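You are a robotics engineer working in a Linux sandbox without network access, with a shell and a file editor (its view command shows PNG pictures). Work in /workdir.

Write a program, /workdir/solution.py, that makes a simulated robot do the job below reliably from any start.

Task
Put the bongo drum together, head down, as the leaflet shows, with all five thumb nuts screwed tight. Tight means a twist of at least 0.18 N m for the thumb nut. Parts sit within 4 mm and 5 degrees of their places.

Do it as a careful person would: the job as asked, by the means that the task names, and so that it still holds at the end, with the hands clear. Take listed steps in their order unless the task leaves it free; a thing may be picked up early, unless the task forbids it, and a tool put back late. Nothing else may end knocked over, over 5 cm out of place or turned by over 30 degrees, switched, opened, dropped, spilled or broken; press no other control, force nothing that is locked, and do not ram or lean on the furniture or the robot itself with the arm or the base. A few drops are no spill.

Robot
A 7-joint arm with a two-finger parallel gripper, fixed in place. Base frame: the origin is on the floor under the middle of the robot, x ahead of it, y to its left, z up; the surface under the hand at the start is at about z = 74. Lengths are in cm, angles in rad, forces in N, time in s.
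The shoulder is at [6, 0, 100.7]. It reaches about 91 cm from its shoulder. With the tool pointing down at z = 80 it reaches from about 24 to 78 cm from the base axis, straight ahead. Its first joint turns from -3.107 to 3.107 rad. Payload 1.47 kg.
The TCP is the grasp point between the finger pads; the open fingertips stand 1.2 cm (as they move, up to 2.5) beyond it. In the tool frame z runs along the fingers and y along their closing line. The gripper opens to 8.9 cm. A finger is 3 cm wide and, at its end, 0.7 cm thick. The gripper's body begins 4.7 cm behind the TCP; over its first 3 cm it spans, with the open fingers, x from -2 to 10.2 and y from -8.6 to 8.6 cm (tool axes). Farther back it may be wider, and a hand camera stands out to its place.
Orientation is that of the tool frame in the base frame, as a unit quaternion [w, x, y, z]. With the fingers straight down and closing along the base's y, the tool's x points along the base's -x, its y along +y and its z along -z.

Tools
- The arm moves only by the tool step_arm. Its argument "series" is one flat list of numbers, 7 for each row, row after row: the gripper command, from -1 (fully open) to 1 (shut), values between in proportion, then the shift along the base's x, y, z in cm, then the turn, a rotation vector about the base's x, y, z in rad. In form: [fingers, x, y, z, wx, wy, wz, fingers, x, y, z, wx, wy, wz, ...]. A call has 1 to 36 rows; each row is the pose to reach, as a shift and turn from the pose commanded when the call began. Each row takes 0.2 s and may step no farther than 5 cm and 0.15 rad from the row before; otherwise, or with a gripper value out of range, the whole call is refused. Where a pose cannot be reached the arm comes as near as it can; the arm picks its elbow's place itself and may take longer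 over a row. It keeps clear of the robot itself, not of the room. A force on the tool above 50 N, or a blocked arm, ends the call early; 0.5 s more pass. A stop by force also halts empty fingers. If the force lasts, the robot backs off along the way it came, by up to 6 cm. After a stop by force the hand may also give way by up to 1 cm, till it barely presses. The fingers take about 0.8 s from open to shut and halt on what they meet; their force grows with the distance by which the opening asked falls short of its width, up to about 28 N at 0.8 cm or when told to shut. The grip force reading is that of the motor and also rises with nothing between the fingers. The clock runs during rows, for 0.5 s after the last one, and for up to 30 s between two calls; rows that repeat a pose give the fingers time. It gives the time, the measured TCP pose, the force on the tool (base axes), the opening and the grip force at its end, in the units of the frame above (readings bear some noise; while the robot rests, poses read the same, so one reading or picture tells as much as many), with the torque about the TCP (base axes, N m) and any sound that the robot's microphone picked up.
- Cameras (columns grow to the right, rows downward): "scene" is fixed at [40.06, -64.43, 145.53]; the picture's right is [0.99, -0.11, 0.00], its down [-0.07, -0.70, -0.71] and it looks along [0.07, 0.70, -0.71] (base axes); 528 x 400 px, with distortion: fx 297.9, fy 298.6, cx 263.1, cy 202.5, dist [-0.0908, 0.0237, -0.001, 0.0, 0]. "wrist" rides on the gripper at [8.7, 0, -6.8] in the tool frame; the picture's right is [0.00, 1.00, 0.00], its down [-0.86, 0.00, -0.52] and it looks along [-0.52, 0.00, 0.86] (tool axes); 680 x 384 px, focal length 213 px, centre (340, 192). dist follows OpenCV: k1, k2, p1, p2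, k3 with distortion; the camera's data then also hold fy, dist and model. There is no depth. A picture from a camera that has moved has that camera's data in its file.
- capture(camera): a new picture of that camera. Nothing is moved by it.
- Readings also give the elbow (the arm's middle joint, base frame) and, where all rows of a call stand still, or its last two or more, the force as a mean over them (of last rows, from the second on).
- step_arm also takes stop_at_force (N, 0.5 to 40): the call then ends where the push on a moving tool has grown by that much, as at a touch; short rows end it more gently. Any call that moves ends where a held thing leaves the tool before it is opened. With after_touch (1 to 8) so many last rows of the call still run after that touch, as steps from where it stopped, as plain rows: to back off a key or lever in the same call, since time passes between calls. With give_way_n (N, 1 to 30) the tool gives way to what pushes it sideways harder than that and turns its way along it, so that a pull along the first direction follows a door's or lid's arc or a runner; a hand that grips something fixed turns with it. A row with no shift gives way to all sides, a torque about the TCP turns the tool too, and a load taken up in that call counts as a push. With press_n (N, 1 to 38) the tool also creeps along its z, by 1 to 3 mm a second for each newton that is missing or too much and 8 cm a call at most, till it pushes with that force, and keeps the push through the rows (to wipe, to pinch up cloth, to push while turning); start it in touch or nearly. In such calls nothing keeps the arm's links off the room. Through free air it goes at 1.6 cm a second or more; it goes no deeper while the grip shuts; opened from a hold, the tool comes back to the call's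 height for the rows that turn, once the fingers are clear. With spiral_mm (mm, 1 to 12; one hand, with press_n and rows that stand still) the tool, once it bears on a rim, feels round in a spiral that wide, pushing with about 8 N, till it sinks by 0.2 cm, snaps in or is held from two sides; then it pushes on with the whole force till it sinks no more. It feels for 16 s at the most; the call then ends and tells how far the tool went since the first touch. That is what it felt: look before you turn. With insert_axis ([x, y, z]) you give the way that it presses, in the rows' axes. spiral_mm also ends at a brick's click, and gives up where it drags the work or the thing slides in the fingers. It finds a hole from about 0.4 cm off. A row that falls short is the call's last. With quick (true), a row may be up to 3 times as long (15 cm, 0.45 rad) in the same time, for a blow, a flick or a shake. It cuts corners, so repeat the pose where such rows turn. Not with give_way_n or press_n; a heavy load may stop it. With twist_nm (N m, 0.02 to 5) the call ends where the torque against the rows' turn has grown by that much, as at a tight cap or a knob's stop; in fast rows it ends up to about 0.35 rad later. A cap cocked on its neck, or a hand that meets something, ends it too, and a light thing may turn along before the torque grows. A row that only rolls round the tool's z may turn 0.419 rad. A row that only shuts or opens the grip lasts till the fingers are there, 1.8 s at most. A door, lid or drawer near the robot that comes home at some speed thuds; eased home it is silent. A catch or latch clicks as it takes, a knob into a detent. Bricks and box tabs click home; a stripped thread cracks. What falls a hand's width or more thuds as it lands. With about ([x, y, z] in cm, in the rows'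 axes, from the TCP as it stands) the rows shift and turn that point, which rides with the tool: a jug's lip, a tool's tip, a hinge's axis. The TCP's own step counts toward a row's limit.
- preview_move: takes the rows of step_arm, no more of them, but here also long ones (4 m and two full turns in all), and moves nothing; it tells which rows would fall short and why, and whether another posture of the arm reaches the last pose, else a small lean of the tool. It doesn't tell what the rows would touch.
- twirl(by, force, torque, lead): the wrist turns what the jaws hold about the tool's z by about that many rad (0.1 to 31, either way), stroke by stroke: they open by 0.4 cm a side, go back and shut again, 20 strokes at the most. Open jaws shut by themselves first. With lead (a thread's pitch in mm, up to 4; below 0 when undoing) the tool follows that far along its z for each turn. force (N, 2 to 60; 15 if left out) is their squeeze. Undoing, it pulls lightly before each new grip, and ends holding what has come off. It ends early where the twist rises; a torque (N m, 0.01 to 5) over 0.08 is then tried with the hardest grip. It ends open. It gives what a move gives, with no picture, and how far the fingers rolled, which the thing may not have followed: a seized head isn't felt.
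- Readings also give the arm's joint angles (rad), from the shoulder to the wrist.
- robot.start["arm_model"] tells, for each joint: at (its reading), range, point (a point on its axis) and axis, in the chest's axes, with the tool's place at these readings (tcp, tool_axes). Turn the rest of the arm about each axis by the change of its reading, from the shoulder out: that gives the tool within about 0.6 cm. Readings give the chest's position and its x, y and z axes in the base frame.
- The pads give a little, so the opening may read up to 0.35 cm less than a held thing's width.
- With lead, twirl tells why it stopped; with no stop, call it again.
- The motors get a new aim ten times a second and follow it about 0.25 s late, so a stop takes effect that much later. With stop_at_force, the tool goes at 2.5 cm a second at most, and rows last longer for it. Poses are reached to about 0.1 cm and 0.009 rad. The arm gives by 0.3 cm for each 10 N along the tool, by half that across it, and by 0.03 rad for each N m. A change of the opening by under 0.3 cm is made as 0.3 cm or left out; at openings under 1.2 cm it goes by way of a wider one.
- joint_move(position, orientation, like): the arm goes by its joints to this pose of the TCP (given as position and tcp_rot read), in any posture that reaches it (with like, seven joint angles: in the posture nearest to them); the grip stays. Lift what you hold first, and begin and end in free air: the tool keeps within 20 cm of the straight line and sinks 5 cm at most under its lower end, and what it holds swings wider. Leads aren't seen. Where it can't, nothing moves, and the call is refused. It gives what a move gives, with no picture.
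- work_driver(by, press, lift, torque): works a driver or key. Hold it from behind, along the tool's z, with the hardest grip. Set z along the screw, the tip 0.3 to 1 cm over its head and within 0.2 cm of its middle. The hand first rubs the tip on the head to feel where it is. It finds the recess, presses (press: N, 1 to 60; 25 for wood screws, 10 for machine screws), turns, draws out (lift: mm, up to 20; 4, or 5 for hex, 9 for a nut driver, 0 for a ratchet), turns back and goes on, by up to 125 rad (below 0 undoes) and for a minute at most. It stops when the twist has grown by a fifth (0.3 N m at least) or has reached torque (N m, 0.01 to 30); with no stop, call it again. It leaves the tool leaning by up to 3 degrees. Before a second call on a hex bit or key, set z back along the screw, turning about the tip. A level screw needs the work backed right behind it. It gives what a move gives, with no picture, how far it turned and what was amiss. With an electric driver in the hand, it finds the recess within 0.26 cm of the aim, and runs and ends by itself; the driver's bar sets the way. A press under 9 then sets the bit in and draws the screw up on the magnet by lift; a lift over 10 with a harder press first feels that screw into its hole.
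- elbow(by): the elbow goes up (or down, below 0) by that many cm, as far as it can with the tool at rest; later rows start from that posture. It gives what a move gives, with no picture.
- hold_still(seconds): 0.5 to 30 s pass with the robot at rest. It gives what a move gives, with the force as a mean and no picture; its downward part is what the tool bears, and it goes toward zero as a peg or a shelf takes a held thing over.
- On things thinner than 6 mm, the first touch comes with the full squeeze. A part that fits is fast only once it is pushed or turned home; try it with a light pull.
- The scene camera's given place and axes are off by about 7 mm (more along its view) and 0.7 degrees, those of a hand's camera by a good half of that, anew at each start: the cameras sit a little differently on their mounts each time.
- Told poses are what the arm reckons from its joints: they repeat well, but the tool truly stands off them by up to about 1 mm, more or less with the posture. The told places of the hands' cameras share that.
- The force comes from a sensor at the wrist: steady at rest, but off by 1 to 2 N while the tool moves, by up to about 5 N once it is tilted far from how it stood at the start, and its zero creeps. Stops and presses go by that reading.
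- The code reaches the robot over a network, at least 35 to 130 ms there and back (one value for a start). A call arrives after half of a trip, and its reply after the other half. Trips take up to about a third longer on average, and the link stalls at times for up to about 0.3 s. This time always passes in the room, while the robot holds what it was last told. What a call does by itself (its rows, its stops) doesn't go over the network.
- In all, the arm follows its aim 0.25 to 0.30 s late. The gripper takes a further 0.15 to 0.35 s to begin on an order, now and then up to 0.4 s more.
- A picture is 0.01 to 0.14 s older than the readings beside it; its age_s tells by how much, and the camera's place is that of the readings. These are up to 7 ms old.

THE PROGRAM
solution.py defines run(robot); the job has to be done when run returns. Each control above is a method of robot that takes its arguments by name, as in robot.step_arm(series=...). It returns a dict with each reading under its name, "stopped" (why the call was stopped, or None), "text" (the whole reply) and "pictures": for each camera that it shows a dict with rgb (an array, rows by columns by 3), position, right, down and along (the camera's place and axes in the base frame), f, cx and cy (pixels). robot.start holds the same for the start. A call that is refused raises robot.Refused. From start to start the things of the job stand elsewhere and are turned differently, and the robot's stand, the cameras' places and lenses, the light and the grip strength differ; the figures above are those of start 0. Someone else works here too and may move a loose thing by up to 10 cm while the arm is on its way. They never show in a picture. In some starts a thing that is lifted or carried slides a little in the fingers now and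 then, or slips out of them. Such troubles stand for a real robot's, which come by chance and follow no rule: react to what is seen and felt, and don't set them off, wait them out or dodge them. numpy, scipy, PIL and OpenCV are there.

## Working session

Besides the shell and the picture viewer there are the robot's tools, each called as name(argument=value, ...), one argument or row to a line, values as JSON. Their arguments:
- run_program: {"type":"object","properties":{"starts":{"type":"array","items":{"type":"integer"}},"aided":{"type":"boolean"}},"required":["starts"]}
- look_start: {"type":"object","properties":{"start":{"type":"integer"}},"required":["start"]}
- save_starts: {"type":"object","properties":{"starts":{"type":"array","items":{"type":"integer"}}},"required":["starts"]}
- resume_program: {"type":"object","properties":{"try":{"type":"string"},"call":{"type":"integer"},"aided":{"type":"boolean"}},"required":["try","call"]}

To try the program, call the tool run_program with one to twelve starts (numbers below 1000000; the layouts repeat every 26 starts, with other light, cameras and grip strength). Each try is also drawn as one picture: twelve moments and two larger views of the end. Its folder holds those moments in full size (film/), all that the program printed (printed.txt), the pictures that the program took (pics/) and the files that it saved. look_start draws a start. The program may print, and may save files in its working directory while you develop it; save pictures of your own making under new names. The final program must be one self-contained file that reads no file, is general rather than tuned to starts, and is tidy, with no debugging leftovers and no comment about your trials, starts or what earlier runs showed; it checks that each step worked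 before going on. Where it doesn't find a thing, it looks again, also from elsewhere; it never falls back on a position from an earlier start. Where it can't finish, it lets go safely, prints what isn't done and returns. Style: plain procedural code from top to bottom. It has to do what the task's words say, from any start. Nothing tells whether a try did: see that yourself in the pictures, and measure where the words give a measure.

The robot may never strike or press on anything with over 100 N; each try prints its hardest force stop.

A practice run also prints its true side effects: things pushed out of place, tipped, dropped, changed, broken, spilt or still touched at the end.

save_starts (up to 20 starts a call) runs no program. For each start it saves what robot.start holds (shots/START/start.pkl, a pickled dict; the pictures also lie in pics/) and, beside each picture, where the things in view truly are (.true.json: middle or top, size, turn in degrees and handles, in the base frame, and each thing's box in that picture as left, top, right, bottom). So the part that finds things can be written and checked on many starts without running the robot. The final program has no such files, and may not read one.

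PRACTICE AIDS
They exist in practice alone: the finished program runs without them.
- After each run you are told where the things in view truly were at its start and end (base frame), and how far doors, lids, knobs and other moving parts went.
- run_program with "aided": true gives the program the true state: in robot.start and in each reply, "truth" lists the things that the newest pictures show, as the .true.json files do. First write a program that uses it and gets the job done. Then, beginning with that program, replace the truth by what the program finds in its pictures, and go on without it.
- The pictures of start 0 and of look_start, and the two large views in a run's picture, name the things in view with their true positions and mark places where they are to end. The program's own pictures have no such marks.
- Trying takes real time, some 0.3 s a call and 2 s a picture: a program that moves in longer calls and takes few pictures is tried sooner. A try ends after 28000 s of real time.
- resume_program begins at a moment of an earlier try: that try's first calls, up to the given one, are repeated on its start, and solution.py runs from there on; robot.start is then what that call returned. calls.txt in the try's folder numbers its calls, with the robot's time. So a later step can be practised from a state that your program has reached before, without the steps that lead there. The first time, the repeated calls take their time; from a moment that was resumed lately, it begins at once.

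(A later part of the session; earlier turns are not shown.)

```bash
cd /workdir && cat src/30_shapes.py src/40_vision.py
```

```text
# ---------------------------------------------------------------- shapes

def rim(radius, z, side=0, at=(0, 0), arc=np.pi, middle=0.0):
    """Points of a level circular edge: place, direction, side it is seen from, bulge."""
    count = int(6 + arc * (6 + 3 * radius))
    angles = middle + arc * (2 * np.arange(count) + 1 - count) / count
    out = np.c_[np.cos(angles), np.sin(angles), np.zeros(count)]
    seen_from = side * out if side else np.tile((0, 0, 1), (count, 1))
    return np.c_[radius * out + (*at, z), np.cross((0, 0, 1), out), seen_from, np.zeros(count)]


def line(start, end, seen_from=(0, 0, 1), bulge=0.0, count=8):
    """Points of a straight edge; with a bulge, one outline of a rod round that line."""
    way = np.subtract(end, start) / np.linalg.norm(np.subtract(end, start))
    return np.c_[np.linspace(start, end, count), np.tile((*way, *seen_from, bulge), (count, 1))]


def edges_at(where, *edges):
    edges, turn = np.vstack(edges), where[:3, :3].T
    return np.c_[placed(where, edges[:, :3]), edges[:, 3:6] @ turn, edges[:, 6:9] @ turn, edges[:, 9]]


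def fivefold(*edges):
    return np.vstack([edges_at(spun(k * PITCH_ANGLE), *edges) for k in range(5)])


def rod(radius, low, high):
    return np.vstack([line((LUG_CIRCLE, 0, low), (LUG_CIRCLE, 0, high), bulge=bulge)
                      for bulge in (radius, -radius)])


def on_edge(*drums):
    """The edges of a stack of drums (radius, from x, to x) whose axis lies along x, on the bench."""
    height = drums[0][0]
    edges = []
    for radius, start, end in drums:
        edges += [line((start, 0, height), (end, 0, height), bulge=side * radius, count=4) for side in (-1, 1)]
        for x, way in ((start, -1), (end, 1))[radius < height:]:
            face = pose((x, 0, height), (0, way * np.pi / 2, 0))
            edges.append(edges_at(face, rim(radius, 0), rim(radius, 0, NEAR)))
    return np.vstack(edges)


NEAR, FAR = 1, -1
LUG = (LUG_CIRCLE, 0)
STUDS = fivefold(rod(0.39, 13.8, 16.3))
POSTS_OUTLINE = fivefold(rod(0.7, 9.0, 13.0))
EYE = rim(1.2, 1.8, at=LUG, arc=2.2)
RING_BODY = np.vstack([rim(5.5, 1.8), fivefold(
    rim(7.2, 1.8, arc=0.48, middle=np.pi / 5), line((7.4, 0.78, 1.8), (9.2, 0.78, 1.8), count=4),
    line((7.4, -0.78, 1.8), (9.2, -0.78, 1.8), count=4))])
EDGES = {
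    "lugs": STUDS,
    "hoop": np.vstack([rim(7.2, 0.6), rim(9.41, 1.32), STUDS, POSTS_OUTLINE]),
    "head": np.vstack([rim(8.52, 1.9), rim(8.48, 0.05, NEAR), rim(7.82, 0.37, FAR)]),
    "shell": np.vstack([rim(6.26, 12.5), rim(5.49, 12.5), rim(7.71, 0.1, NEAR)]),
    "ring": np.vstack([RING_BODY, fivefold(EYE, rim(0.47, 1.8, at=LUG))]),
    "spacer": np.vstack([rim(1.01, 0.9), rim(1.0, 0, NEAR), rim(0.44, 0.85)]),
    "nut": np.vstack([rim(1.365, 1.5), rim(1.35, 0.4, NEAR), rim(0.38, 1.5)]),
    "upturned nut": np.vstack([rim(1.365, 1.1), rim(1.35, 0, NEAR), rim(0.38, 1.5),
                               rim(0.85, 1.5, NEAR), rim(0.85, 1.1, NEAR)]),
    "standing nut": on_edge((1.35, -0.55, 0.55), (0.85, 0.55, 0.95)),
    "standing spacer": on_edge((1.0, -0.45, 0.45)),
}
# The edges that a part still shows on the finished drum
SEATED_EDGES = {"head": EDGES["head"], "shell": EDGES["shell"], "ring": np.vstack([RING_BODY, fivefold(EYE)]),
                "spacer": np.vstack([rim(1.01, 0.9), rim(1.0, 0, NEAR)]),
                "nut": np.vstack([rim(1.365, 1.5), rim(1.35, 0.4, NEAR)])}
LUGS = [LUG_CIRCLE * heading(k * PITCH_ANGLE)[:2] for k in range(5)]
# What the hand must keep off, as upright tubes: x, y, inner radius, outer radius, top
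POSTS = [(*lug, 0, radius, top) for lug in LUGS for radius, top in ((1.1, 1.3), (0.7, 13.3), (0.4, STUD_TIP))]
SOLIDS = {
    "lugs": POSTS,
    "hoop": POSTS + [(0, 0, 7.2, 9.4, 1.0)],
    "head": [(0, 0, 0, 8.5, 0.4), (0, 0, 7.8, 8.5, 1.9)],
    "shell": [(0, 0, 5.45, 6.4, 12.5), (0, 0, 5.8, 7.2, 9.5), (0, 0, 6.5, 7.9, 5.5)],
    "ring": [(0, 0, 5.5, 7.2, 1.8)] + [(*lug * out, 0, 1.2, 1.8) for lug in LUGS for out in (0.8, 1)],
    "spacer": [(0, 0, 0, 1.0, 0.9)],
    "nut": [(0, 0, 0, 1.4, 1.5)],
    "upturned nut": [(0, 0, 0, 1.4, 1.5)],
    "standing spacer": [(0, 0, 0, 1.1, 2.0)],
    "standing nut": [(0, 0, 0, 1.5, 2.7)],
}
RADIUS = {shape: max(np.hypot(x, y) + outer for x, y, _, outer, _ in tubes) for shape, tubes in SOLIDS.items()}


def fingertip(opening):
    """How far the fingertips stand beyond the TCP."""
    return np.sqrt(5.5 ** 2 - (opening / 2 - 0.9) ** 2) - 3.0


def hand_blocks(opening):
    """The gripper as boxes in the tool frame: ((x, x), (y, y), (z, z))."""
    tip, blocks = fingertip(opening), list(HAND_BODY)
    for side in (-1, 1):
        for thickness, back, front in FINGER:
            across = side * opening / 2, side * (opening / 2 + thickness)
            blocks.append(((-1.5, 1.5), across, (tip - back, tip - front)))
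    return blocks


def block_points(block, spacing):
    """A grid of points on a box's faces."""
    ticks = [np.linspace(a, b, int(abs(b - a) / spacing) + 2) for a, b in block]
    grid = np.stack(np.meshgrid(*ticks), -1).reshape(-1, 3)
    return grid[np.any((grid == grid[0]) | (grid == grid[-1]), axis=1)]


# ---------------------------------------------------------------- seeing

def make_view(picture):
    axes = np.transpose([picture["right"], picture["down"], picture["along"]])
    rgb = cv2.GaussianBlur(picture["rgb"].astype(np.float32), (0, 0), 0.6)
    view = SimpleNamespace(
        told=pose(picture["position"], Rotation.from_matrix(axes).as_rotvec()),
        f=picture["f"], middle=np.array([picture["cx"], picture["cy"]]), rgb=np.rint(rgb).astype(np.uint8),
        slopes=[cv2.Scharr(rgb, -1, *way).astype(np.int16) for way in ((1, 0), (0, 1))],
        open=np.zeros(rgb.shape[:2], np.float32))
    view.open[3:-3, 3:-3] = 1
    for block in hand_blocks(job.width):
        blank(view, placed(job.tool, block_points(block, 2.0)))
    return view


def blank(view, points):
    """Marks the area that some points span as hidden in a view."""
    pixels, local = project(view, points)
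    if np.any(local[:, 2] > 1.5):
        hull = cv2.convexHull(pixels[local[:, 2] > 1.5].astype(np.int32))
        cv2.fillConvexPoly(view.open, hull, 0)
        cv2.polylines(view.open, [hull], True, 0, 5 if job.hoop else 25)


def blank_part(view, part):
    for x, y, inner, outer, top in SOLIDS[part.kind]:
        for start in np.arange(0, 2 * np.pi, 0.3):
            blank(view, placed(part.pose, [(x, y, z) + radius * heading(angle) for z in (0, top)
                                           for radius in (inner, outer) for angle in (start, start + 0.3)]))


def look():
    return make_view(job.robot.capture(camera="wrist")["pictures"]["wrist"])


def camera_of(view):
    return view.told @ job.mount


def project(view, points):
    """Pixels of points, and the points in the camera's frame."""
    local = placed(np.linalg.inv(camera_of(view)), points)
    pixels = view.middle + view.f * local[..., :2] / np.maximum(local[..., 2:], 0.05)
    return np.where(local[..., 2:] > 1, pixels, -99), local


def sample(image, pixels, method=cv2.INTER_LINEAR):
    grid = np.atleast_2d(pixels).astype(np.float32).reshape(len(pixels), -1, 2)
    return cv2.remap(image, grid, None, method).astype(np.float32).reshape(pixels.shape[:-1] + image.shape[2:])


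def outline(view, edges, where):
    """The edge points that a view shows: their places, pixels and normals in the picture."""
    points = placed(where, edges[:, :3])
    way, seen_from = edges[:, 3:6] @ where[:3, :3].T, edges[:, 6:9] @ where[:3, :3].T
    sight = camera_of(view)[:3, 3] - points
    sight /= np.linalg.norm(sight, axis=1, keepdims=True)
    aside = np.cross(way, sight)
    spread = np.linalg.norm(aside, axis=1) + 1e-9
    points = points + aside * (edges[:, 9] / spread)[:, None]
    pixels = project(view, points)[0]
    along = project(view, points + 0.01 * way)[0] - pixels
    normals = along[:, ::-1] * (1, -1) / (np.linalg.norm(along, axis=1, keepdims=True) + 1e-9)
    shown = (np.sum(sight * seen_from, 1) > 0.15) & (spread > 0.3) & (sample(view.open, pixels) > 0.99)
    return points[shown], pixels[shown], normals[shown]


def edge_strength(view, pixels, normals):
    """The picture's slope across and along the expected edges."""
    x, y = (sample(slope, pixels, cv2.INTER_CUBIC) / 32 for slope in view.slopes)
    nx, ny = normals[..., :1], normals[..., 1:]
    return np.linalg.norm(x * nx + y * ny, axis=-1), np.linalg.norm(x * ny - y * nx, axis=-1)


def edge_offsets(view, pixels, normals, reach):
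    """How far along its normal each pixel's edge lies, and how much it is to be trusted."""
    steps = np.arange(-reach - 0.5, reach + 0.6, 0.5)
    across, along = edge_strength(view, pixels[:, None] + steps[:, None] * normals[:, None],
                                  normals[:, None])
    left, top, right = across[:, :-2], across[:, 1:-1], across[:, 2:]
    peaks = (top > left) & (top >= right) & (top > 1.5 * along[:, 1:-1])
    trust = peaks * top ** 2 / (top ** 2 + EDGE_NOISE ** 2)
    best = np.arange(len(pixels)), np.argmax(trust / (1 + (steps[1:-1] / reach) ** 2), axis=1)
    fraction = 0.25 * (left - right)[best] / np.minimum((left - 2 * top + right)[best], -1e-6)
    return steps[1:-1][best[1]] + np.clip(fraction, -0.25, 0.25), trust[best]


def agreement(edges, where, views):
    """How well the views' edges agree with a pose (up to 1), and on how many points."""
    total, count = 0.0, 0
    for view in views:
        _, pixels, normals = outline(view, edges, where)
        if len(pixels):
            across, along = edge_strength(view, pixels, normals)
            total += np.sum((across ** 2 - along ** 2) / (across ** 2 + along ** 2 + EDGE_NOISE ** 2))
            count += len(pixels)
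    return total / (count + 5), count


def fit(parts, views, play, pivot=None, calibrate=False, reaches=(4, 3, 2, 1.5, 1.5), first=0.0):
    """Moves the parts' poses till their edges lie on those in the views. Gives the move, in plays.

    `play` says how far each may be off along and about the axes of `pivot`, or its own, and
    `first` by how many plays to move it first. With `calibrate`, the camera's place on its mount
    is fitted as well.
    """
    plays = np.r_[np.tile(play, len(parts)), np.repeat((1.0, 0.02), 3) * calibrate] + 1e-6
    moved, step = np.zeros(len(plays)), plays * first
    for reach in (*reaches, None):
        moved += step
        frames = [part.pose if pivot is None else pivot for part in parts]
        for part, frame, change in zip(parts, frames, step.reshape(-1, 6)):
            part.pose = frame @ pose(change[:3], change[3:]) @ np.linalg.inv(frame) @ part.pose
        job.mount = job.mount @ pose(step[-6:-3], step[-3:]) if calibrate else job.mount
        if reach is None:
            return moved / plays
        normal, pull = np.diag(plays ** -2.0), -moved * plays ** -2.0
        for index, (part, frame) in enumerate(zip(parts, frames)):
            columns = np.r_[6 * index:6 * index + 6, -6:0]
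            for view in views:
                points, pixels, normals = outline(view, part.edges, part.pose)
                if len(points) < 5:
                    continue
                offsets, trust = edge_offsets(view, pixels, normals, reach)
                local = project(view, points)[1]
                seen = np.c_[normals * view.f, -np.sum(normals * (pixels - view.middle), 1)]
                seen /= local[:, 2:]
                own = seen @ camera_of(view)[:3, :3].T @ frame[:3, :3]
                lever = placed(np.linalg.inv(frame), points)
                slopes = np.c_[own, np.cross(lever, own), -seen, -np.cross(local, seen)]
                weights = trust / (1 + (offsets / (0.4 * reach)) ** 2)
                normal[np.ix_(columns, columns)] += slopes.T * weights @ slopes
                pull[columns] += slopes.T * weights @ offsets
        step = np.linalg.solve(normal, pull)


def fit_widely(part, views, play, pivot=None, tries=200):
    """Fits a part from many first guesses within its play, and keeps the best. Gives its agreement."""
    before, results = part.pose, []
    guesses = np.random.default_rng(0).normal(size=(tries, 12)) * np.linspace(0, 1.5, tries)[:, None]
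    for guess in guesses:
        part.pose = before
        moved = fit([part], views, play, pivot, first=guess)
        score = agreement(part.edges, part.pose, views)[0]
        results.append((score - 0.004 * moved @ moved, score, part.pose))
    _, score, part.pose = max(results, key=lambda result: result[0])
    return score


def circle_votes(view, kind, centre, half, cell, floor):
    """A map round `centre` of how well the view shows a part's top circles there, 0 if unseen."""
    height, radii = CIRCLES[kind]
    border = int(max(radii) / cell) + 2
    ticks = cell * np.arange(-int(half / cell) - border, int(half / cell) + border + 1)
    x, y = np.meshgrid(centre[0] + ticks, centre[1] + ticks)
    pixels, local = project(view, np.dstack([x, y, np.full_like(x, floor + height)]))
    flat = sample(view.rgb, pixels)
    shown = cv2.erode(sample(view.open, pixels), None) * (local[..., 2] < SIGHT)
    along_x, along_y = cv2.Scharr(flat, -1, 1, 0) / 32, cv2.Scharr(flat, -1, 0, 1) / 32
    xx, yy, xy = (np.sum(a * b, 2) for a, b in ((along_x, along_x), (along_y, along_y), (along_x, along_y)))
    scale = shown / (xx + yy + (EDGE_NOISE * cell * view.f / np.maximum(local[..., 2], 5)) ** 2)
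    x, y = np.meshgrid(*[cell * np.arange(-border, border + 1)] * 2)
    rings = sum(np.exp(-0.5 * ((np.hypot(x, y) - radius) / (0.6 * cell)) ** 2) for radius in radii)
    rings, angles = rings / rings.sum(), 2 * np.arctan2(y, x)
    votes = (cv2.filter2D(scale * (xx - yy), -1, rings * np.cos(angles))
             + cv2.filter2D(scale * 2 * xy, -1, rings * np.sin(angles)))
    share = cv2.filter2D(shown, -1, rings)
    return (votes / np.maximum(share, 0.7))[border:-border, border:-border]


def has_colour(view, kind, spot, floor):
    """Whether a part at a spot has its kind's brightness, redness and yellowness, against the bench round it."""
    (radius, height, around), *limits = TINTS[kind]
    colours = []
    for circle in (rim(radius, floor + height, at=spot), rim(around, floor, at=spot)):
        pixels = project(view, circle[:, :3])[0]
        pixels = pixels[sample(view.open, pixels) > 0.99]
        if len(pixels) < 4:
            return False
        colours.append(np.log(np.median(sample(view.rgb, pixels), 0) + 5))
    red, green, blue = colours[0] - colours[1]
    return all(low < value < high for value, (low, high) in zip((green, red - green, green - blue), limits))


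def sightings(view, kind, centre, half, floor=BENCH):
    """The places within `half` of `centre` where a view shows a part of this kind."""
    cell = 0.125 if kind in SMALL else 0.25
    half = cell * int(half / cell)
    votes = circle_votes(view, kind, centre, half, cell, floor)
    found = []
    for row, column in np.argwhere((votes == cv2.dilate(votes, np.ones((15, 15)))) & (votes > LEAST_VOTE[kind])):
        spot = centre[:2] + cell * np.array([column, row]) - half
        if has_colour(view, kind, spot, floor):
            found.append(SimpleNamespace(view=view, spot=spot, vote=votes[row, column]))
    return found


def new_part(shape, where):
    return SimpleNamespace(kind=shape.split()[-1], shape=shape, pose=where, edges=EDGES[shape],
                           lug=None, seat=None, rounds=0)


def fit_stance(part, views, play, others):
    """Fits a part as it is and in other stances (shape, turn), and keeps the best. Gives its agreement."""
    trials = [new_part(shape, part.pose @ spun(turn)) for shape, turn in others]
    best = fit_widely(part, views, play, tries=30)
    for trial in trials:
        score = fit_widely(trial, views, (*play[:5], 0.15), tries=10)
        if score > best + 0.05 * (part.shape == part.kind):
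            best, part.shape, part.pose, part.edges = score, trial.shape, trial.pose, trial.edges
    return best


def spot_parts(kind, views, floor=BENCH):
    """The parts of a kind on which two views or more agree, the surest first."""
    seen = []
    for view in views:
        camera = camera_of(view)
        seen += sightings(view, kind, camera[:3, 3] + 20 * camera[:3, 2], 45, floor)
    parts = []
    while seen:
        spots = np.array([one.spot for one in seen])
        together = np.linalg.norm(spots[:, None] - spots, axis=2) < (1.8 if kind in SMALL else 3.0)
        support = together @ np.array([one.vote ** 3 for one in seen])
        group = together[np.argmax(support)]
        if group.sum() > 1:
            parts.append(new_part(kind, pose((*spots[group].mean(0), floor))))
            parts[-1].seen = [one for one, inside in zip(seen, group) if inside]
            parts[-1].support = support.max()
        seen = [one for one, inside in zip(seen, group) if not inside]
    return parts


def calibrate_roughly(parts):
    """Fits the camera's place on its mount so that the views agree on where the parts are."""
    marks = [(index, one.view, project(one.view, (*one.spot, BENCH + CIRCLES[part.kind][0]))[0])
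             for index, part in enumerate(parts) for one in part.seen]
    tops = np.array([part.pose[:3, 3] + (0, 0, CIRCLES[part.kind][0]) for part in parts])

    def misses(values):
        job.mount = pose(values[:3], 0.02 * values[3:6])
        tops[:, :2] = values[6:].reshape(-1, 2)
        return np.concatenate([values[:6]] + [project(view, tops[index])[0] - pixel
                                              for index, view, pixel in marks])

    misses(least_squares(misses, np.r_[np.zeros(6), tops[:, :2].ravel()], loss="soft_l1", f_scale=0.5).x)
    for part, top in zip(parts, tops):
        part.pose[:2, 3] = top[:2]


def turn_to_lugs(part, views):
    """Finds which way the lugs of the hoop, or the eyes of the ring, point."""
    turns = [part.pose @ spun(angle) for angle in np.arange(-PITCH_ANGLE / 2, PITCH_ANGLE / 2, 0.015)]
    part.pose = max(turns, key=lambda where: agreement(part.edges, where, views)[0])
```

```bash
cd /workdir && cat src/50_plan.py src/60_find.py
```

```text
# ---------------------------------------------------------------- planning

def everything(but=None):
    return [part for part in [job.hoop] + job.fitted + job.loose if part is not but]


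def on_stud(lug):
    """The small parts on a stud, from the bottom up."""
    return [part for part in job.fitted if part.lug == lug]


def footprint(kind, where):
    """Points round a part's underside."""
    return placed(where, np.vstack([rim(outer, 0, at=(x, y))[:, :3] for x, y, _, outer, _ in SOLIDS[kind]]))


def clearance(points, parts):
    """The least distance from the points to the parts, which count as reaching down to the bench."""
    least = 10.0
    for part in parts:
        x, y, inner, outer, top = np.transpose(SOLIDS[part.shape])
        local = placed(np.linalg.inv(part.pose), points)
        local = local[(local[:, 2] < top.max() + 4) & (np.hypot(*local.T[:2]) < RADIUS[part.shape] + 4)]
        radius = np.hypot(local[:, :1] - x, local[:, 1:2] - y)
        aside = np.maximum(np.maximum(inner - radius, radius - outer), 0)
        least = np.min(np.hypot(aside, np.maximum(local[:, 2:] - top, 0)), initial=least)
    return least


def beyond_job(points):
    """How far each point lies outside the area that the job's parts take up."""
    return np.max(points[:, :2] @ job.area[:, :2].T + job.area[:, 2], axis=1)


def choose(tools, opening, obstacles, straight, lift, load, room=0.2):
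    """The best of some poses, with the hand at least `room` cm clear of everything; or None.

    Also gives the pose, `lift` cm higher, from which to come down to it, upright for the last
    `straight` cm. `load` holds the points of a part that goes that way with the hand.
    """
    hand = np.vstack([block_points(block, 0.7) for block in hand_blocks(opening) + list(CAMERA_BODY)]
                     + [block_points(block, 1.5) for block in WRIST_BODY])
    costs = {}
    for index, tool in enumerate(tools):
        points = placed(tool, hand)
        if abs(roll_of(tool)) > 2.65 or clearance(points[::17], obstacles) < room:
            continue
        gap = clearance(points, obstacles)
        if gap > room:
            straying = np.max(beyond_job(points) - 0.45 * (points[:, 2] - BENCH))
            costs[index] = (1 / min(gap, 3) + 0.2 * max(straying, 0) + 0.03 * roll_of(tool) ** 2
                            + 0.004 * abs(range_of(tool[:3, 3]) - 45) + 2 * max(bearing_of(tool[:3, 3]) - 1.75, 0))
    for tool in (tools[index] for index in sorted(costs, key=costs.get)):
        near = shifted(tool, z=straight)
        above = None if posture(near, tool) is None else within_reach(shifted(tool, z=lift))
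        if above is None or posture(above, near, tool) is None:
            continue
        points = np.vstack([placed(near, hand), load + (0, 0, straight)])
        if all(clearance(points + share * (above - near)[:3, 3], obstacles) > 0.15
               for share in (0.2, 0.4, 0.6, 0.8)):
            return tool, above
    return None


def grip_on(shape, azimuth, side, lean, offset):
    """A tool pose in the part's frame, with the fingers closing along a radius, `offset` cm aside of it."""
    radius, height, thickness, slope, _ = GRIPS[shape]
    spot = pose((radius, 0, height + (1.5 * np.sign(lean) - offset) * np.sin(lean)), (0, -slope, 0))
    return (spun(azimuth) @ spot @ hand_down((0, 0, 0), side * np.pi / 2, lean)
            @ pose((offset, 0, -fingertip(thickness))))


def plan_grip(part):
    """A grip on a part, as upright as its place allows, and the pose from which to come down."""
    lift, load = CARRY - part.pose[2, 3], footprint(part.shape, part.pose)
    leans = LEANS.get(part.shape, ANY_LEAN)
    slants = [(lean, 0.0) for lean in leans]
    if part.kind in SMALL:
        azimuths = (-np.pi / 2, np.pi / 2) if "standing" in part.shape else np.arange(0, 2 * np.pi, 0.13)
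        ways = [(azimuth, 1) for azimuth in azimuths]
        # A leaning finger takes it with its lower corner; in a tight place, with any part of its end.
        slants = [(lean, np.clip(lean / 0.4, -1.5, 1.5)) for lean in leans]
        spare = SOLIDS[part.shape][0][4] - GRIPS[part.shape][1] - 0.35
        slants += [(lean, offset) for lean, offset in product(ANY_LEAN, (0, 0.6, -0.6, 1.2, -1.2))
                   if (1.5 * np.sign(lean) - offset) * np.sin(lean) < spare]
    elif part.kind == "hoop":
        nearest = min(range(5), key=lambda k: range_of(placed(part.pose, (*LUGS[k], 0))))
        ways, lift, load = [(nearest * PITCH_ANGLE, side) for side in np.arange(0, 4, 0.25)], 9.0, load[:0]
    else:
        step = PITCH_ANGLE if part.kind == "ring" else PITCH_ANGLE / 8
        ways = [(azimuth, side) for azimuth in np.arange(step / 2, 2 * np.pi, step) for side in (-1, 1)]
    for room, slant in product((0.6, 0.2), slants):
        grips = [part.pose @ grip_on(part.shape, *way, *slant) for way in ways]
        plan = choose(grips, GRIPS[part.shape][4], everything(but=part), 4.0, lift, load, room)
        if plan:
            return plan
    raise Trouble(f"there's no way to take the {part.kind}")


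def seat_of(kind, lug=None):
    """Where a part belongs, in the hoop's frame."""
    return pose((*(LUGS[lug] if kind in SMALL else (0, 0)), SEAT[kind]))


def tool_for(where):
    """The tool pose that brings the held part to a pose."""
    return where @ np.linalg.inv(job.hold)


def plan_putting(where, obstacles, straight, load=np.zeros((0, 3))):
    """As choose(), for bringing the held part to a pose, in any turn that comes to the same."""
    kind = job.held.kind
    step = {"head": 0.025, "ring": PITCH_ANGLE}.get(kind, 0.13)
    tools = [tool_for(where @ spun(angle)) for angle in np.arange(0, 2 * np.pi - 0.01, step)]
    return choose(tools, GRIPS[kind][2] + 1.2, obstacles, straight, CARRY - where[2, 3], load)


# ---------------------------------------------------------------- finding things

def sweep(distance, bearings, side):
    """Views from an arc round the robot, looking along it to the left (side 1) or right (-1)."""
    rise(CRUISE - 2)
    views = []
    for bearing in np.radians(bearings):
        tool = hand_down(polar(distance, bearing, CRUISE), bearing + side * np.pi / 2)
        if posture(tool) is not None:
            cross(tool)
            views.append(look())
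    return views


def bench_views(distance):
    bearings = np.degrees(bearing_of(job.hoop.pose[:3, 3])) + np.arange(-80, 61, 20)
    return sweep(distance, bearings, 1) + sweep(distance + 6, bearings[::-1] + 10, -1)


def views_round(spot, count):
    """Views from over a spot, with the camera on different sides of it."""
    rise()
    rolls = np.linspace(-np.pi, np.pi, 2 * count + 1)[1::2] * (1 if roll_of(job.tool) < 0 else -1)
    views = []
    for roll in np.clip(rolls, -2.4, 2.4):
        tool = within_reach(rolled((*spot[:2], OVER), roll))
        if tool is not None:
            cross(tool)
            views.append(look())
    return views


def near_views(part, views):
    return [view for view in views if np.linalg.norm(view.told[:3, 3] - part.pose[:3, 3]) < 50]


def survey():
    """Finds the parts, and with them the camera's true place on the hand."""
    job.mount = np.eye(4)
    views = []
    for distance in (46, 36, 54):
        views += sweep(distance, range(-100, 101, 25), 1) + sweep(distance + 8, range(90, -61, -25), -1)
        hoops = spot_parts("hoop", views)
        if hoops:
            break
    else:
        raise Trouble("the hoop isn't to be seen")
    if bearing_of(hoops[0].pose[:3, 3]) > 1.0:
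        swing_elbow_out()
        views += sweep(54, (120, 100), -1)
    views += views_round(hoops[0].pose[:3, 3], 4)
    parts = [part for kind, count in COUNT.items() for part in spot_parts(kind, views)[:count]]
    calibrate_roughly(parts)
    for _ in range(2):
        for part in parts:
            if part.kind in ("hoop", "ring"):
                turn_to_lugs(part, near_views(part, views))
            if part.kind not in SMALL:
                fit_widely(part, near_views(part, views), NEARBY, tries=30)
        fit(parts, views, LYING, calibrate=True, reaches=(2, 1.5, 1.5, 1.5))
    if parts[0].kind != "hoop" or fit_widely(parts[0], views[-4:], NEARBY) < SURE["hoop"]:
        raise Trouble("the hoop can't be made out")
    job.hoop, *job.loose = parts
    job.area = ConvexHull(np.vstack([footprint(part.kind, part.pose) for part in parts]
                                    + [SHOULDER])[:, :2]).equations
    job.places = [(part.kind, part.pose) for part in job.loose]
    job.doubtful = job.hoop.pose[:3, 3]


def still_wanted(kind):
    return COUNT[kind] - sum(part.kind == kind for part in job.fitted)


def renew_loose(views):
    """Brings the list of loose parts up to date from fresh views."""
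    renewed = []
    for kind in filter(still_wanted, SEAT):
        known = [part for part in job.loose if part.kind == kind]
        found = spot_parts(kind, views)[:2 * still_wanted(kind)]
        for part in found:
            if kind == "ring":
                turn_to_lugs(part, near_views(part, views))
            turns = np.arange(0, 2 * np.pi, 0.4) if kind in SMALL else ()
            fit_stance(part, near_views(part, views), NEARBY, [("standing " + kind, turn) for turn in turns])
        for part in known + found:
            part.score, count = agreement(part.edges, part.pose, near_views(part, views))
            if any(part is other for other in known) and (count < len(part.edges) or part.score > SURE[part.shape] / 2):
                part.score = max(part.score, SURE[part.shape])
        kept = []
        for part in sorted(known + found, key=lambda part: -part.score):
            if part.score >= SURE[part.shape] and all(np.linalg.norm((part.pose - other.pose)[:2, 3]) > 1.8 for other in kept):
                kept.append(part)
        renewed += kept[:still_wanted(kind)]
    job.loose = renewed


def next_loose(kind):
    """The loose part of a kind that has most room round it; looked for if none is known."""
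    for distance in (46, 58, 34, None):
        parts = [part for part in job.loose if part.kind == kind]
        if parts:
            return max(parts, key=lambda part: (
                part.shape == kind, clearance(placed(part.pose, [(0, 0, 0.5)]), everything(but=part))))
        if distance:
            renew_loose(bench_views(distance))
    raise Trouble(f"no loose {kind} is to be seen")


def confirm(part):
    """Measures a part in a new picture, which also shows whether a nut is upside down."""
    before, play = part.pose, (0.3, 0.3, 0, 0, 0, 0.1 if "standing" in part.shape else 0.02)
    score = fit_stance(part, [look()], play, [("upturned nut", 0)] * (part.shape == "nut"))
    if score < SURE[part.shape] or np.linalg.norm((part.pose - before)[:3, 3]) > 1.0:
        job.loose = [other for other in job.loose if other is not part]
        raise Trouble(f"the {part.kind} isn't where it was")


def move_drum(hoop_pose):
    job.hoop.pose = hoop_pose
    for part in job.fitted:
        part.pose = hoop_pose @ part.seat


def drum_edges():
    """The edges by which the drum, as far as it's built, is measured; in the hoop's frame."""
    if still_wanted("shell"):
        return np.vstack([STUDS, POSTS_OUTLINE, rim(9.41, 1.32)] + [rim(7.2, 0.6)] * still_wanted("head"))
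    if still_wanted("ring"):
        return np.vstack([STUDS, STUDS, POSTS_OUTLINE])
    edges = [edges_at(part.seat, RING_BODY) for part in job.fitted if part.kind == "ring"]
    for lug in range(5):
        parts, turn = on_stud(lug), spun(lug * PITCH_ANGLE)
        if parts:
            edges.append(edges_at(parts[-1].seat, SEATED_EDGES[parts[-1].kind]))
        else:
            edges.append(edges_at(shifted(turn, z=SEAT["ring"]), EYE))
        if len(parts) < 2:
            edges += [edges_at(turn, rod(0.39, 14.4 + 0.9 * len(parts), 16.4))] * 2
    return np.vstack(edges)


def fit_drum(views, play, tries=100):
    """Fits the drum's place to some views. Gives their agreement with it."""
    job.hoop.edges = drum_edges()
    score = fit_widely(job.hoop, views, (play, play, 0, 0, 0, play / 10), tries=tries)
    move_drum(job.hoop.pose)
    return score


def measure_drum():
    """Measures the drum's place from all round, after a search if it has gone. Gives the views."""
    views, before = views_round(job.hoop.pose[:3, 3], 3), job.hoop.pose
    if fit_drum(views, 0.6) > 0.62 or fit_drum(views, 1.5, 300) > SURE["hoop"]:
        return views
    move_drum(before)
    top = max([job.hoop] + [part for part in job.fitted if part.kind not in SMALL], key=lambda part: part.pose[2, 3])
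    kind, floor = top.kind, top.pose[2, 3]
    for distance in (46, 58, 34):
        views += bench_views(distance)
        for found in spot_parts(kind, views, floor)[:2]:
            job.hoop.pose = shifted(before, *(found.pose - before)[:2, 3])
            close = views_round(job.hoop.pose[:3, 3], 3)
            turn_to_lugs(job.hoop, close)
            if fit_drum(close, 0.6) > SURE["hoop"]:
                return close
    move_drum(before)
    raise Trouble("the drum isn't to be seen")


def review(part, views):
    """Looks for a part on its seat, and then counts it as fitted, as loose or as lost."""
    job.fitted = [other for other in job.fitted if other is not part]
    seat = seat_of(part.kind, part.lug)
    part.pose, part.edges = job.hoop.pose @ part.seat, SEATED_EDGES[part.kind]
    bare = part.kind == "head" and not any(has_colour(view, "head", part.pose[:2, 3], BENCH) for view in views)
    if bare or fit_widely(part, views, SEAT_PLAY.get(part.kind, SEAT_PLAY["any"]), tries=40) < 0.4:
        return f"the {part.kind} isn't on the drum"
    found = np.linalg.inv(job.hoop.pose) @ part.pose
    miss = (found - seat)[:3, 3]
    if part.kind not in SMALL and (np.linalg.norm(miss) > 0.35 or found[2, 2] < np.cos(0.06)):
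        job.loose.append(part)
        return f"the {part.kind} doesn't sit right"
    job.fitted.append(part)
    part.seat = seat if part.kind in SMALL else found
    if part.kind == "nut" and miss[2] > 0.3:
        part.seat, part.rounds = shifted(seat, z=miss[2]), 0
    return None


def inspect():
    """Measures the drum, and checks the uppermost parts on it. Gives the views."""
    views = measure_drum()
    job.doubtful = job.hoop.pose[:3, 3]
    uppermost = [on_stud(lug)[-1] for lug in range(5) if on_stud(lug)] or job.fitted[-1:]
    if any(np.linalg.norm((part.pose - job.hoop.pose)[:2, 3]) < 8 for part in job.loose):
        uppermost = []
    faults = []
    for part in uppermost:
        fault = review(part, views)
        if fault and part.kind in SMALL:
            fault = review(part, views_round(placed(job.hoop.pose, part.seat[:3, 3]), 2))
        faults += [fault] * bool(fault)
    if faults:
        raise Trouble(", and ".join(faults))
    return views
```

```bash
cd /workdir && cat src/70_work.py
```

```text
# ---------------------------------------------------------------- handling

def feel_down(goal, force=4.0):
    """Goes gently to a pose below, or till something is touched. Gives the height left over."""
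    move(goal, pace=0.5, stop_at_force=force)
    return job.tool[2, 3] - goal[2, 3]


def close_on(part):
    """Comes down on a part and shuts the fingers on it."""
    job.doubtful = part.pose[:3, 3]
    grip, above = plan_grip(part)
    shape, (_, _, thickness, _, opening) = part.shape, GRIPS[part.shape]
    rise()
    set_fingers(opening)
    cross(above, grip)
    grip = np.linalg.inv(part.pose) @ grip
    if part.kind not in SMALL:
        confirm(part)
    travel(shifted(part.pose @ grip, z=4.0), stop_at_force=8)
    confirm(part)
    if part.shape != shape:
        return close_on(part)
    move(shifted(part.pose @ grip, z=3.0))
    if feel_down(part.pose @ grip) > 0.3:
        raise Trouble(f"the fingers met something over the {part.kind}")
    set_fingers(0)
    if not thickness - 0.4 < job.width < thickness + 0.6:
        set_fingers(opening)
        raise Trouble(f"the fingers missed the {part.kind}")
    job.held, job.hold, part.width = part, np.linalg.inv(job.tool) @ part.pose, job.width
    job.loose = [other for other in job.loose if other is not part]
    if part.kind in SMALL:
        job.hold[1, 3] = 0


def check_hold():
    """Measures how the held part sits in the fingers. Gives the view of what lies beyond it."""
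    part, view, pivot = job.held, look(), job.tool @ pose((0, 0, 2))
    part.pose, part.edges = job.tool @ job.hold, EDGES[part.shape]
    if part.kind not in SMALL:
        fit_widely(part, [view], (0.3, 0.1, 0.4, 0.05, 0.05, 0.05), pivot)
    elif abs(fit([part], [view], (0.3, 0.01, 0.03, 0.003, 0.03, 0.003), pivot, reaches=(8, 6, 4, 3, 2, 1.5))[0]) > 0.9:
        # So large a shift in the picture means that it has slid towards the fingertips.
        part.pose = job.tool @ job.hold
        fit_widely(part, [view], (0.03, 0.01, 0.4, 0.003, 0.03, 0.003), pivot, tries=40)
    job.hold = np.linalg.inv(job.tool) @ part.pose
    blank_part(view, part)
    return view


def take(part):
    close_on(part)
    move(shifted(job.tool, z=4.0), pace=1.5)
    if part.shape == part.kind:
        check_hold()


def let_go():
    part, job.held = job.held, None
    set_fingers(GRIPS[part.kind][2] + 1.2)


def carry(tool, above):
    """Lifts the held part over the studs, and carries it to the upper of two poses."""
    go_up(CARRY - placed(job.tool, underside())[:, 2].min(), pace=3.0)
    cross(above, tool)


def set_down():
    """Puts the held part on a clear place where a part lay before, in easy reach."""
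    part = job.held
    places = [where for kind, where in job.places if part.kind in SMALL or kind == part.kind]
    room = [clearance(footprint(part.kind, where), everything()) for where in places]
    costs = [0.2 * abs(range_of(where[:3, 3]) - 48) + 0.03 * np.linalg.norm((where - job.tool)[:3, 3]) - min(gap, 7)
             for where, gap in zip(places, room)]
    plans = (plan_putting(places[index], everything(), 4.0, footprint(part.kind, places[index]))
             for index in np.argsort(costs) if room[index] > 0.15)
    plan = next(filter(None, plans), None)
    if plan is None:
        raise Trouble(f"there's no clear place for the {part.kind}")
    where = plan[0] @ job.hold
    carry(*plan)
    if part.kind not in SMALL:
        check_hold()
    travel(tool_for(shifted(where, z=4.0)), stop_at_force=5)
    if feel_down(tool_for(shifted(where, z=-0.6)), 3.0) > (1.3 if part.kind in SMALL else 2.0):
        job.places = [place for place in job.places if np.linalg.norm((place[1] - where)[:3, 3]) > 0.1]
        raise Trouble(f"something lies where the {part.kind} was to be put down")
    part.pose = shifted(where, *(job.tool @ job.hold - where)[:2, 3])
    job.loose.append(part)
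    let_go()
    rise()


def roll_over(part):
    """Puts the held part down rolled towards its proper stance, by up to a quarter turn, and looks at it."""
    lean = np.arcsin(job.tool[2, 0])
    rolls = np.clip(LEAN_RANGE - lean, -1.62, 1.62)
    lean += rolls[int(job.hold[1, 1] > 0)] if part.shape == "standing nut" else max(rolls, key=abs)
    middle = placed(job.hold, (0, 0, SOLIDS[part.shape][0][4] / 2))
    upright = np.linalg.inv(hand_down((0, 0, 0), 0, lean))
    height = max((middle - (x, 0, fingertip(job.width))) @ upright[:3, 2] for x in (-1.5, 1.5))
    job.hold = shifted(upright, *(middle - height * upright[:3, 2]))
    set_down()
    job.loose.pop()
    renew_loose(views_round(part.pose[:3, 3], 4))


def fetch(kind):
    """Takes a loose part. A small one has to lie the right way up, and sit squarely in the upright hand."""
    part = next_loose(kind)
    for _ in range(9):
        take(part)
        if part.shape != kind:
            roll_over(part)
            part = next_loose(kind)
        elif kind in SMALL and (job.hold[2, 2] > -np.cos(0.07) or abs(job.hold[0, 3]) > 0.3):
            set_down()
        else:
            return part
    raise Trouble(f"the {kind} can't be taken upright")


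def pull_hoop_near():
    """Slides the hoop by its nearest lug, as far as the upright hand needs to reach every stud."""
    lugs = placed(job.hoop.pose, [(*lug, 0) for lug in LUGS])
    if max(map(range_of, lugs)) < STUD_REACH:
        return
    inward = bearing_of(job.hoop.pose[:3, 3]) + np.pi
    pulls = [distance * heading(inward + angle)
             for distance in np.arange(0.5, 16, 0.25) for angle in np.arange(-0.6, 0.61, 0.15)]
    pulls = [pull for pull in pulls if max(map(range_of, lugs + pull)) < STUD_REACH - 0.4]
    pull = min(pulls, key=lambda pull: np.linalg.norm(pull)
               + 3 / (clearance(footprint("hoop", shifted(job.hoop.pose, *pull)), job.loose) + 0.3))
    close_on(job.hoop)
    before = job.tool
    move(shifted(before, *pull), pace=0.4, stop_at_force=20)
    move_drum(shifted(job.hoop.pose, *(job.tool - before)[:2, 3]))
    let_go()
    measure_drum()


def height_over(seat):
    """How far the held part is above a seat."""
    return (job.tool @ job.hold - job.hoop.pose @ seat)[2, 3]


def line_up(seat, height, play=0.02):
    """Looks at the held part and the drum, then brings the part to a height straight over its seat."""
    view = check_hold()
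    fit_drum([view], play, tries=30 if job.held.kind in SMALL else 1)
    score, count = agreement(job.hoop.edges, job.hoop.pose, [view])
    if score < 0.3 and count > 30:
        raise Trouble("the drum isn't where it was")
    move(tool_for(shifted(job.hoop.pose @ seat, z=height)))


def lower_onto(seat, leeway):
    """Lowers the held part to within `leeway` of its seat. Where it lands too high, aims anew, then feels round."""
    for miss in range(4):
        feel_down(tool_for(shifted(job.hoop.pose @ seat, z=-0.35)), 3.0 + miss)
        if height_over(seat) > leeway and miss > 0:
            run_rows([np.zeros(6)] * 2, press_n=8, spiral_mm=2 + miss, insert_axis=[0, 0, -1])
            feel_down(shifted(job.tool, z=-height_over(seat) - 0.35), 5.0)
        if height_over(seat) < leeway:
            return
        move(shifted(job.tool, z=0.6))
        line_up(seat, height_over(seat), play=0.2)
    raise Trouble(f"the {job.held.kind} doesn't go onto its seat")


def bring(kind, lug=None):
    """Fetches a part and lines it up over its seat, just over the tips of the studs."""
    part = fetch(kind)
    part.lug, part.seat = lug, seat_of(kind, lug)
    plan = plan_putting(job.hoop.pose @ part.seat, [new_part("lugs", job.hoop.pose)], STUD_TIP + 1.0 - SEAT[kind])
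    if plan is None:
        raise Trouble(f"there's no way to bring the {kind} to its seat")
    part.seat = np.linalg.inv(job.hoop.pose) @ plan[0] @ job.hold
    carry(*plan)
    line_up(part.seat, STUD_TIP + 0.9 - SEAT[kind])
    if kind not in ("head", "shell"):
        line_up(part.seat, STUD_TIP + 0.4 - SEAT[kind])
    return part


def add_to_drum(part):
    job.fitted.append(part)
    move_drum(job.hoop.pose)


def screw_tight(nut):
    """Turns the nut between the fingers till the twist has risen to TIGHT; in the second round, till it stays."""
    for _ in range(4):
        reply = note(job.robot.twirl(by=31, force=15, torque=TIGHT, lead=THREAD_LEAD))
        if job.width < GRIPS["nut"][2] + 0.3:
            raise Trouble("the nut isn't between the fingers")
        if "torque" in (reply["stopped"] or "") and (nut.rounds == 0 or reply["fingers rolled"] < 1.2):
            nut.seat, nut.rounds = seat_of("nut", nut.lug), nut.rounds + 1
            set_fingers(GRIPS["nut"][4])
            return
    raise Trouble("the nut doesn't get tight")


# ---------------------------------------------------------------- the steps

def fit_big_part(kind):
    pull_hoop_near()
    part = bring(kind)
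    if kind != "ring":
        if feel_down(tool_for(shifted(job.hoop.pose @ part.seat, z=3.0))) > 0.5:
            raise Trouble(f"the {kind} met something on its way down")
        line_up(part.seat, 2.4)
    # The finger inside the ring may land on the shell's rim; the ring then slides the rest of the way.
    lower_onto(part.seat, 1.15 if kind == "ring" else 0.3)
    let_go()
    add_to_drum(part)
    go_up(max(OVER - job.tool[2, 3], 4.0), pace=2.0)


def fit_spacer(lug):
    part = bring("spacer", lug)
    lower_onto(part.seat, 0.3)
    let_go()
    add_to_drum(part)


def fit_nut(lug):
    part = bring("nut", lug)
    part.seat = shifted(part.seat, z=THREAD_TOP - SEAT["nut"])
    lower_onto(part.seat, 0.4)
    job.held = None
    add_to_drum(part)
    screw_tight(part)


def tighten(lug):
    """Takes hold of a nut that is on its stud, and screws it tight."""
    nut = on_stud(lug)[-1]
    spot = nut.pose[:3, 3] + (0, 0, 0.35 + fingertip(GRIPS["nut"][2]))
    grip = rolled(spot, 0)
    rise()
    set_fingers(GRIPS["nut"][4])
    cross(shifted(grip, z=3.2), grip)
    if fit_drum([look()], 0.2, tries=30) < SURE["hoop"]:
        raise Trouble("the drum isn't where it was")
    grip[:2, 3] = nut.pose[:2, 3]
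    move(shifted(grip, z=2.0))
    if feel_down(grip) > 0.3:
        raise Trouble("the fingers met something over the nut")
    screw_tight(nut)


def steps_left():
    """The leaflet's steps that aren't done yet, in their order: name, function, arguments."""
    steps = [] if job.hoop else [("finding the parts", survey)]
    steps += [(f"fitting the {kind}", fit_big_part, kind) for kind in ("head", "shell", "ring") if still_wanted(kind)]
    steps += [(f"fitting spacer {lug + 1}", fit_spacer, lug) for lug in range(5) if not on_stud(lug)]
    rounds = {part.lug: part.rounds for part in job.fitted if part.kind == "nut"}
    steps += [(f"fitting nut {lug + 1}", tighten if lug in rounds else fit_nut, lug)
              for lug in CROSSWISE if not rounds.get(lug)]
    return steps + [(f"checking nut {lug + 1}", tighten, lug) for lug in CROSSWISE if rounds.get(lug, 0) < 2]


def recover():
    """After a mishap: frees the hand, and takes stock of the drum and the loose parts anew."""
    if job.held:
        set_down()
    if job.hoop:
        set_fingers(max(job.width, 2.0))
        views, close = views_round(job.doubtful, 4), inspect()
        renew_loose(views + close)
        part, job.dropped = job.dropped, None
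        if part and part.seat is not None and sum(
                other.kind == part.kind for other in job.loose) < still_wanted(part.kind):
            review(part, close)


def withdraw():
    """Puts down what is held, if need be right where it is, and takes the hand away."""
    with suppress(Trouble, job.robot.Refused):
        if job.held:
            set_down()
    with suppress(Trouble, job.robot.Refused):
        if job.held:
            feel_down(shifted(job.tool, z=BENCH - job.tool[2, 3]))
            let_go()
    with suppress(Trouble, job.robot.Refused):
        set_fingers(max(job.width, 2.0))
        rise(CRUISE)


def begin(robot):
    job.robot, job.grip, job.elbow_out, job.fitted, job.loose = robot, -1.0, False, [], []
    job.hoop = job.held = job.dropped = None
    note(robot.start)


def run(robot):
    begin(robot)
    mishaps, in_a_row = 0, 0
    while mishaps < 25 and in_a_row < 7:
        try:
            if in_a_row:
                recover()
            if not steps_left():
                break
            _, step, *arguments = steps_left()[0]
            step(*arguments)
            inspect()
            in_a_row = 0
        except (Trouble, robot.Refused) as trouble:
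            print("Trouble:", trouble)
            mishaps, in_a_row = mishaps + 1, in_a_row + 1
    withdraw()
    if steps_left():
        print("Not done:", ", ".join(step[0] for step in steps_left()))
    else:
        print("The drum is together, and its nuts are tight.")
```

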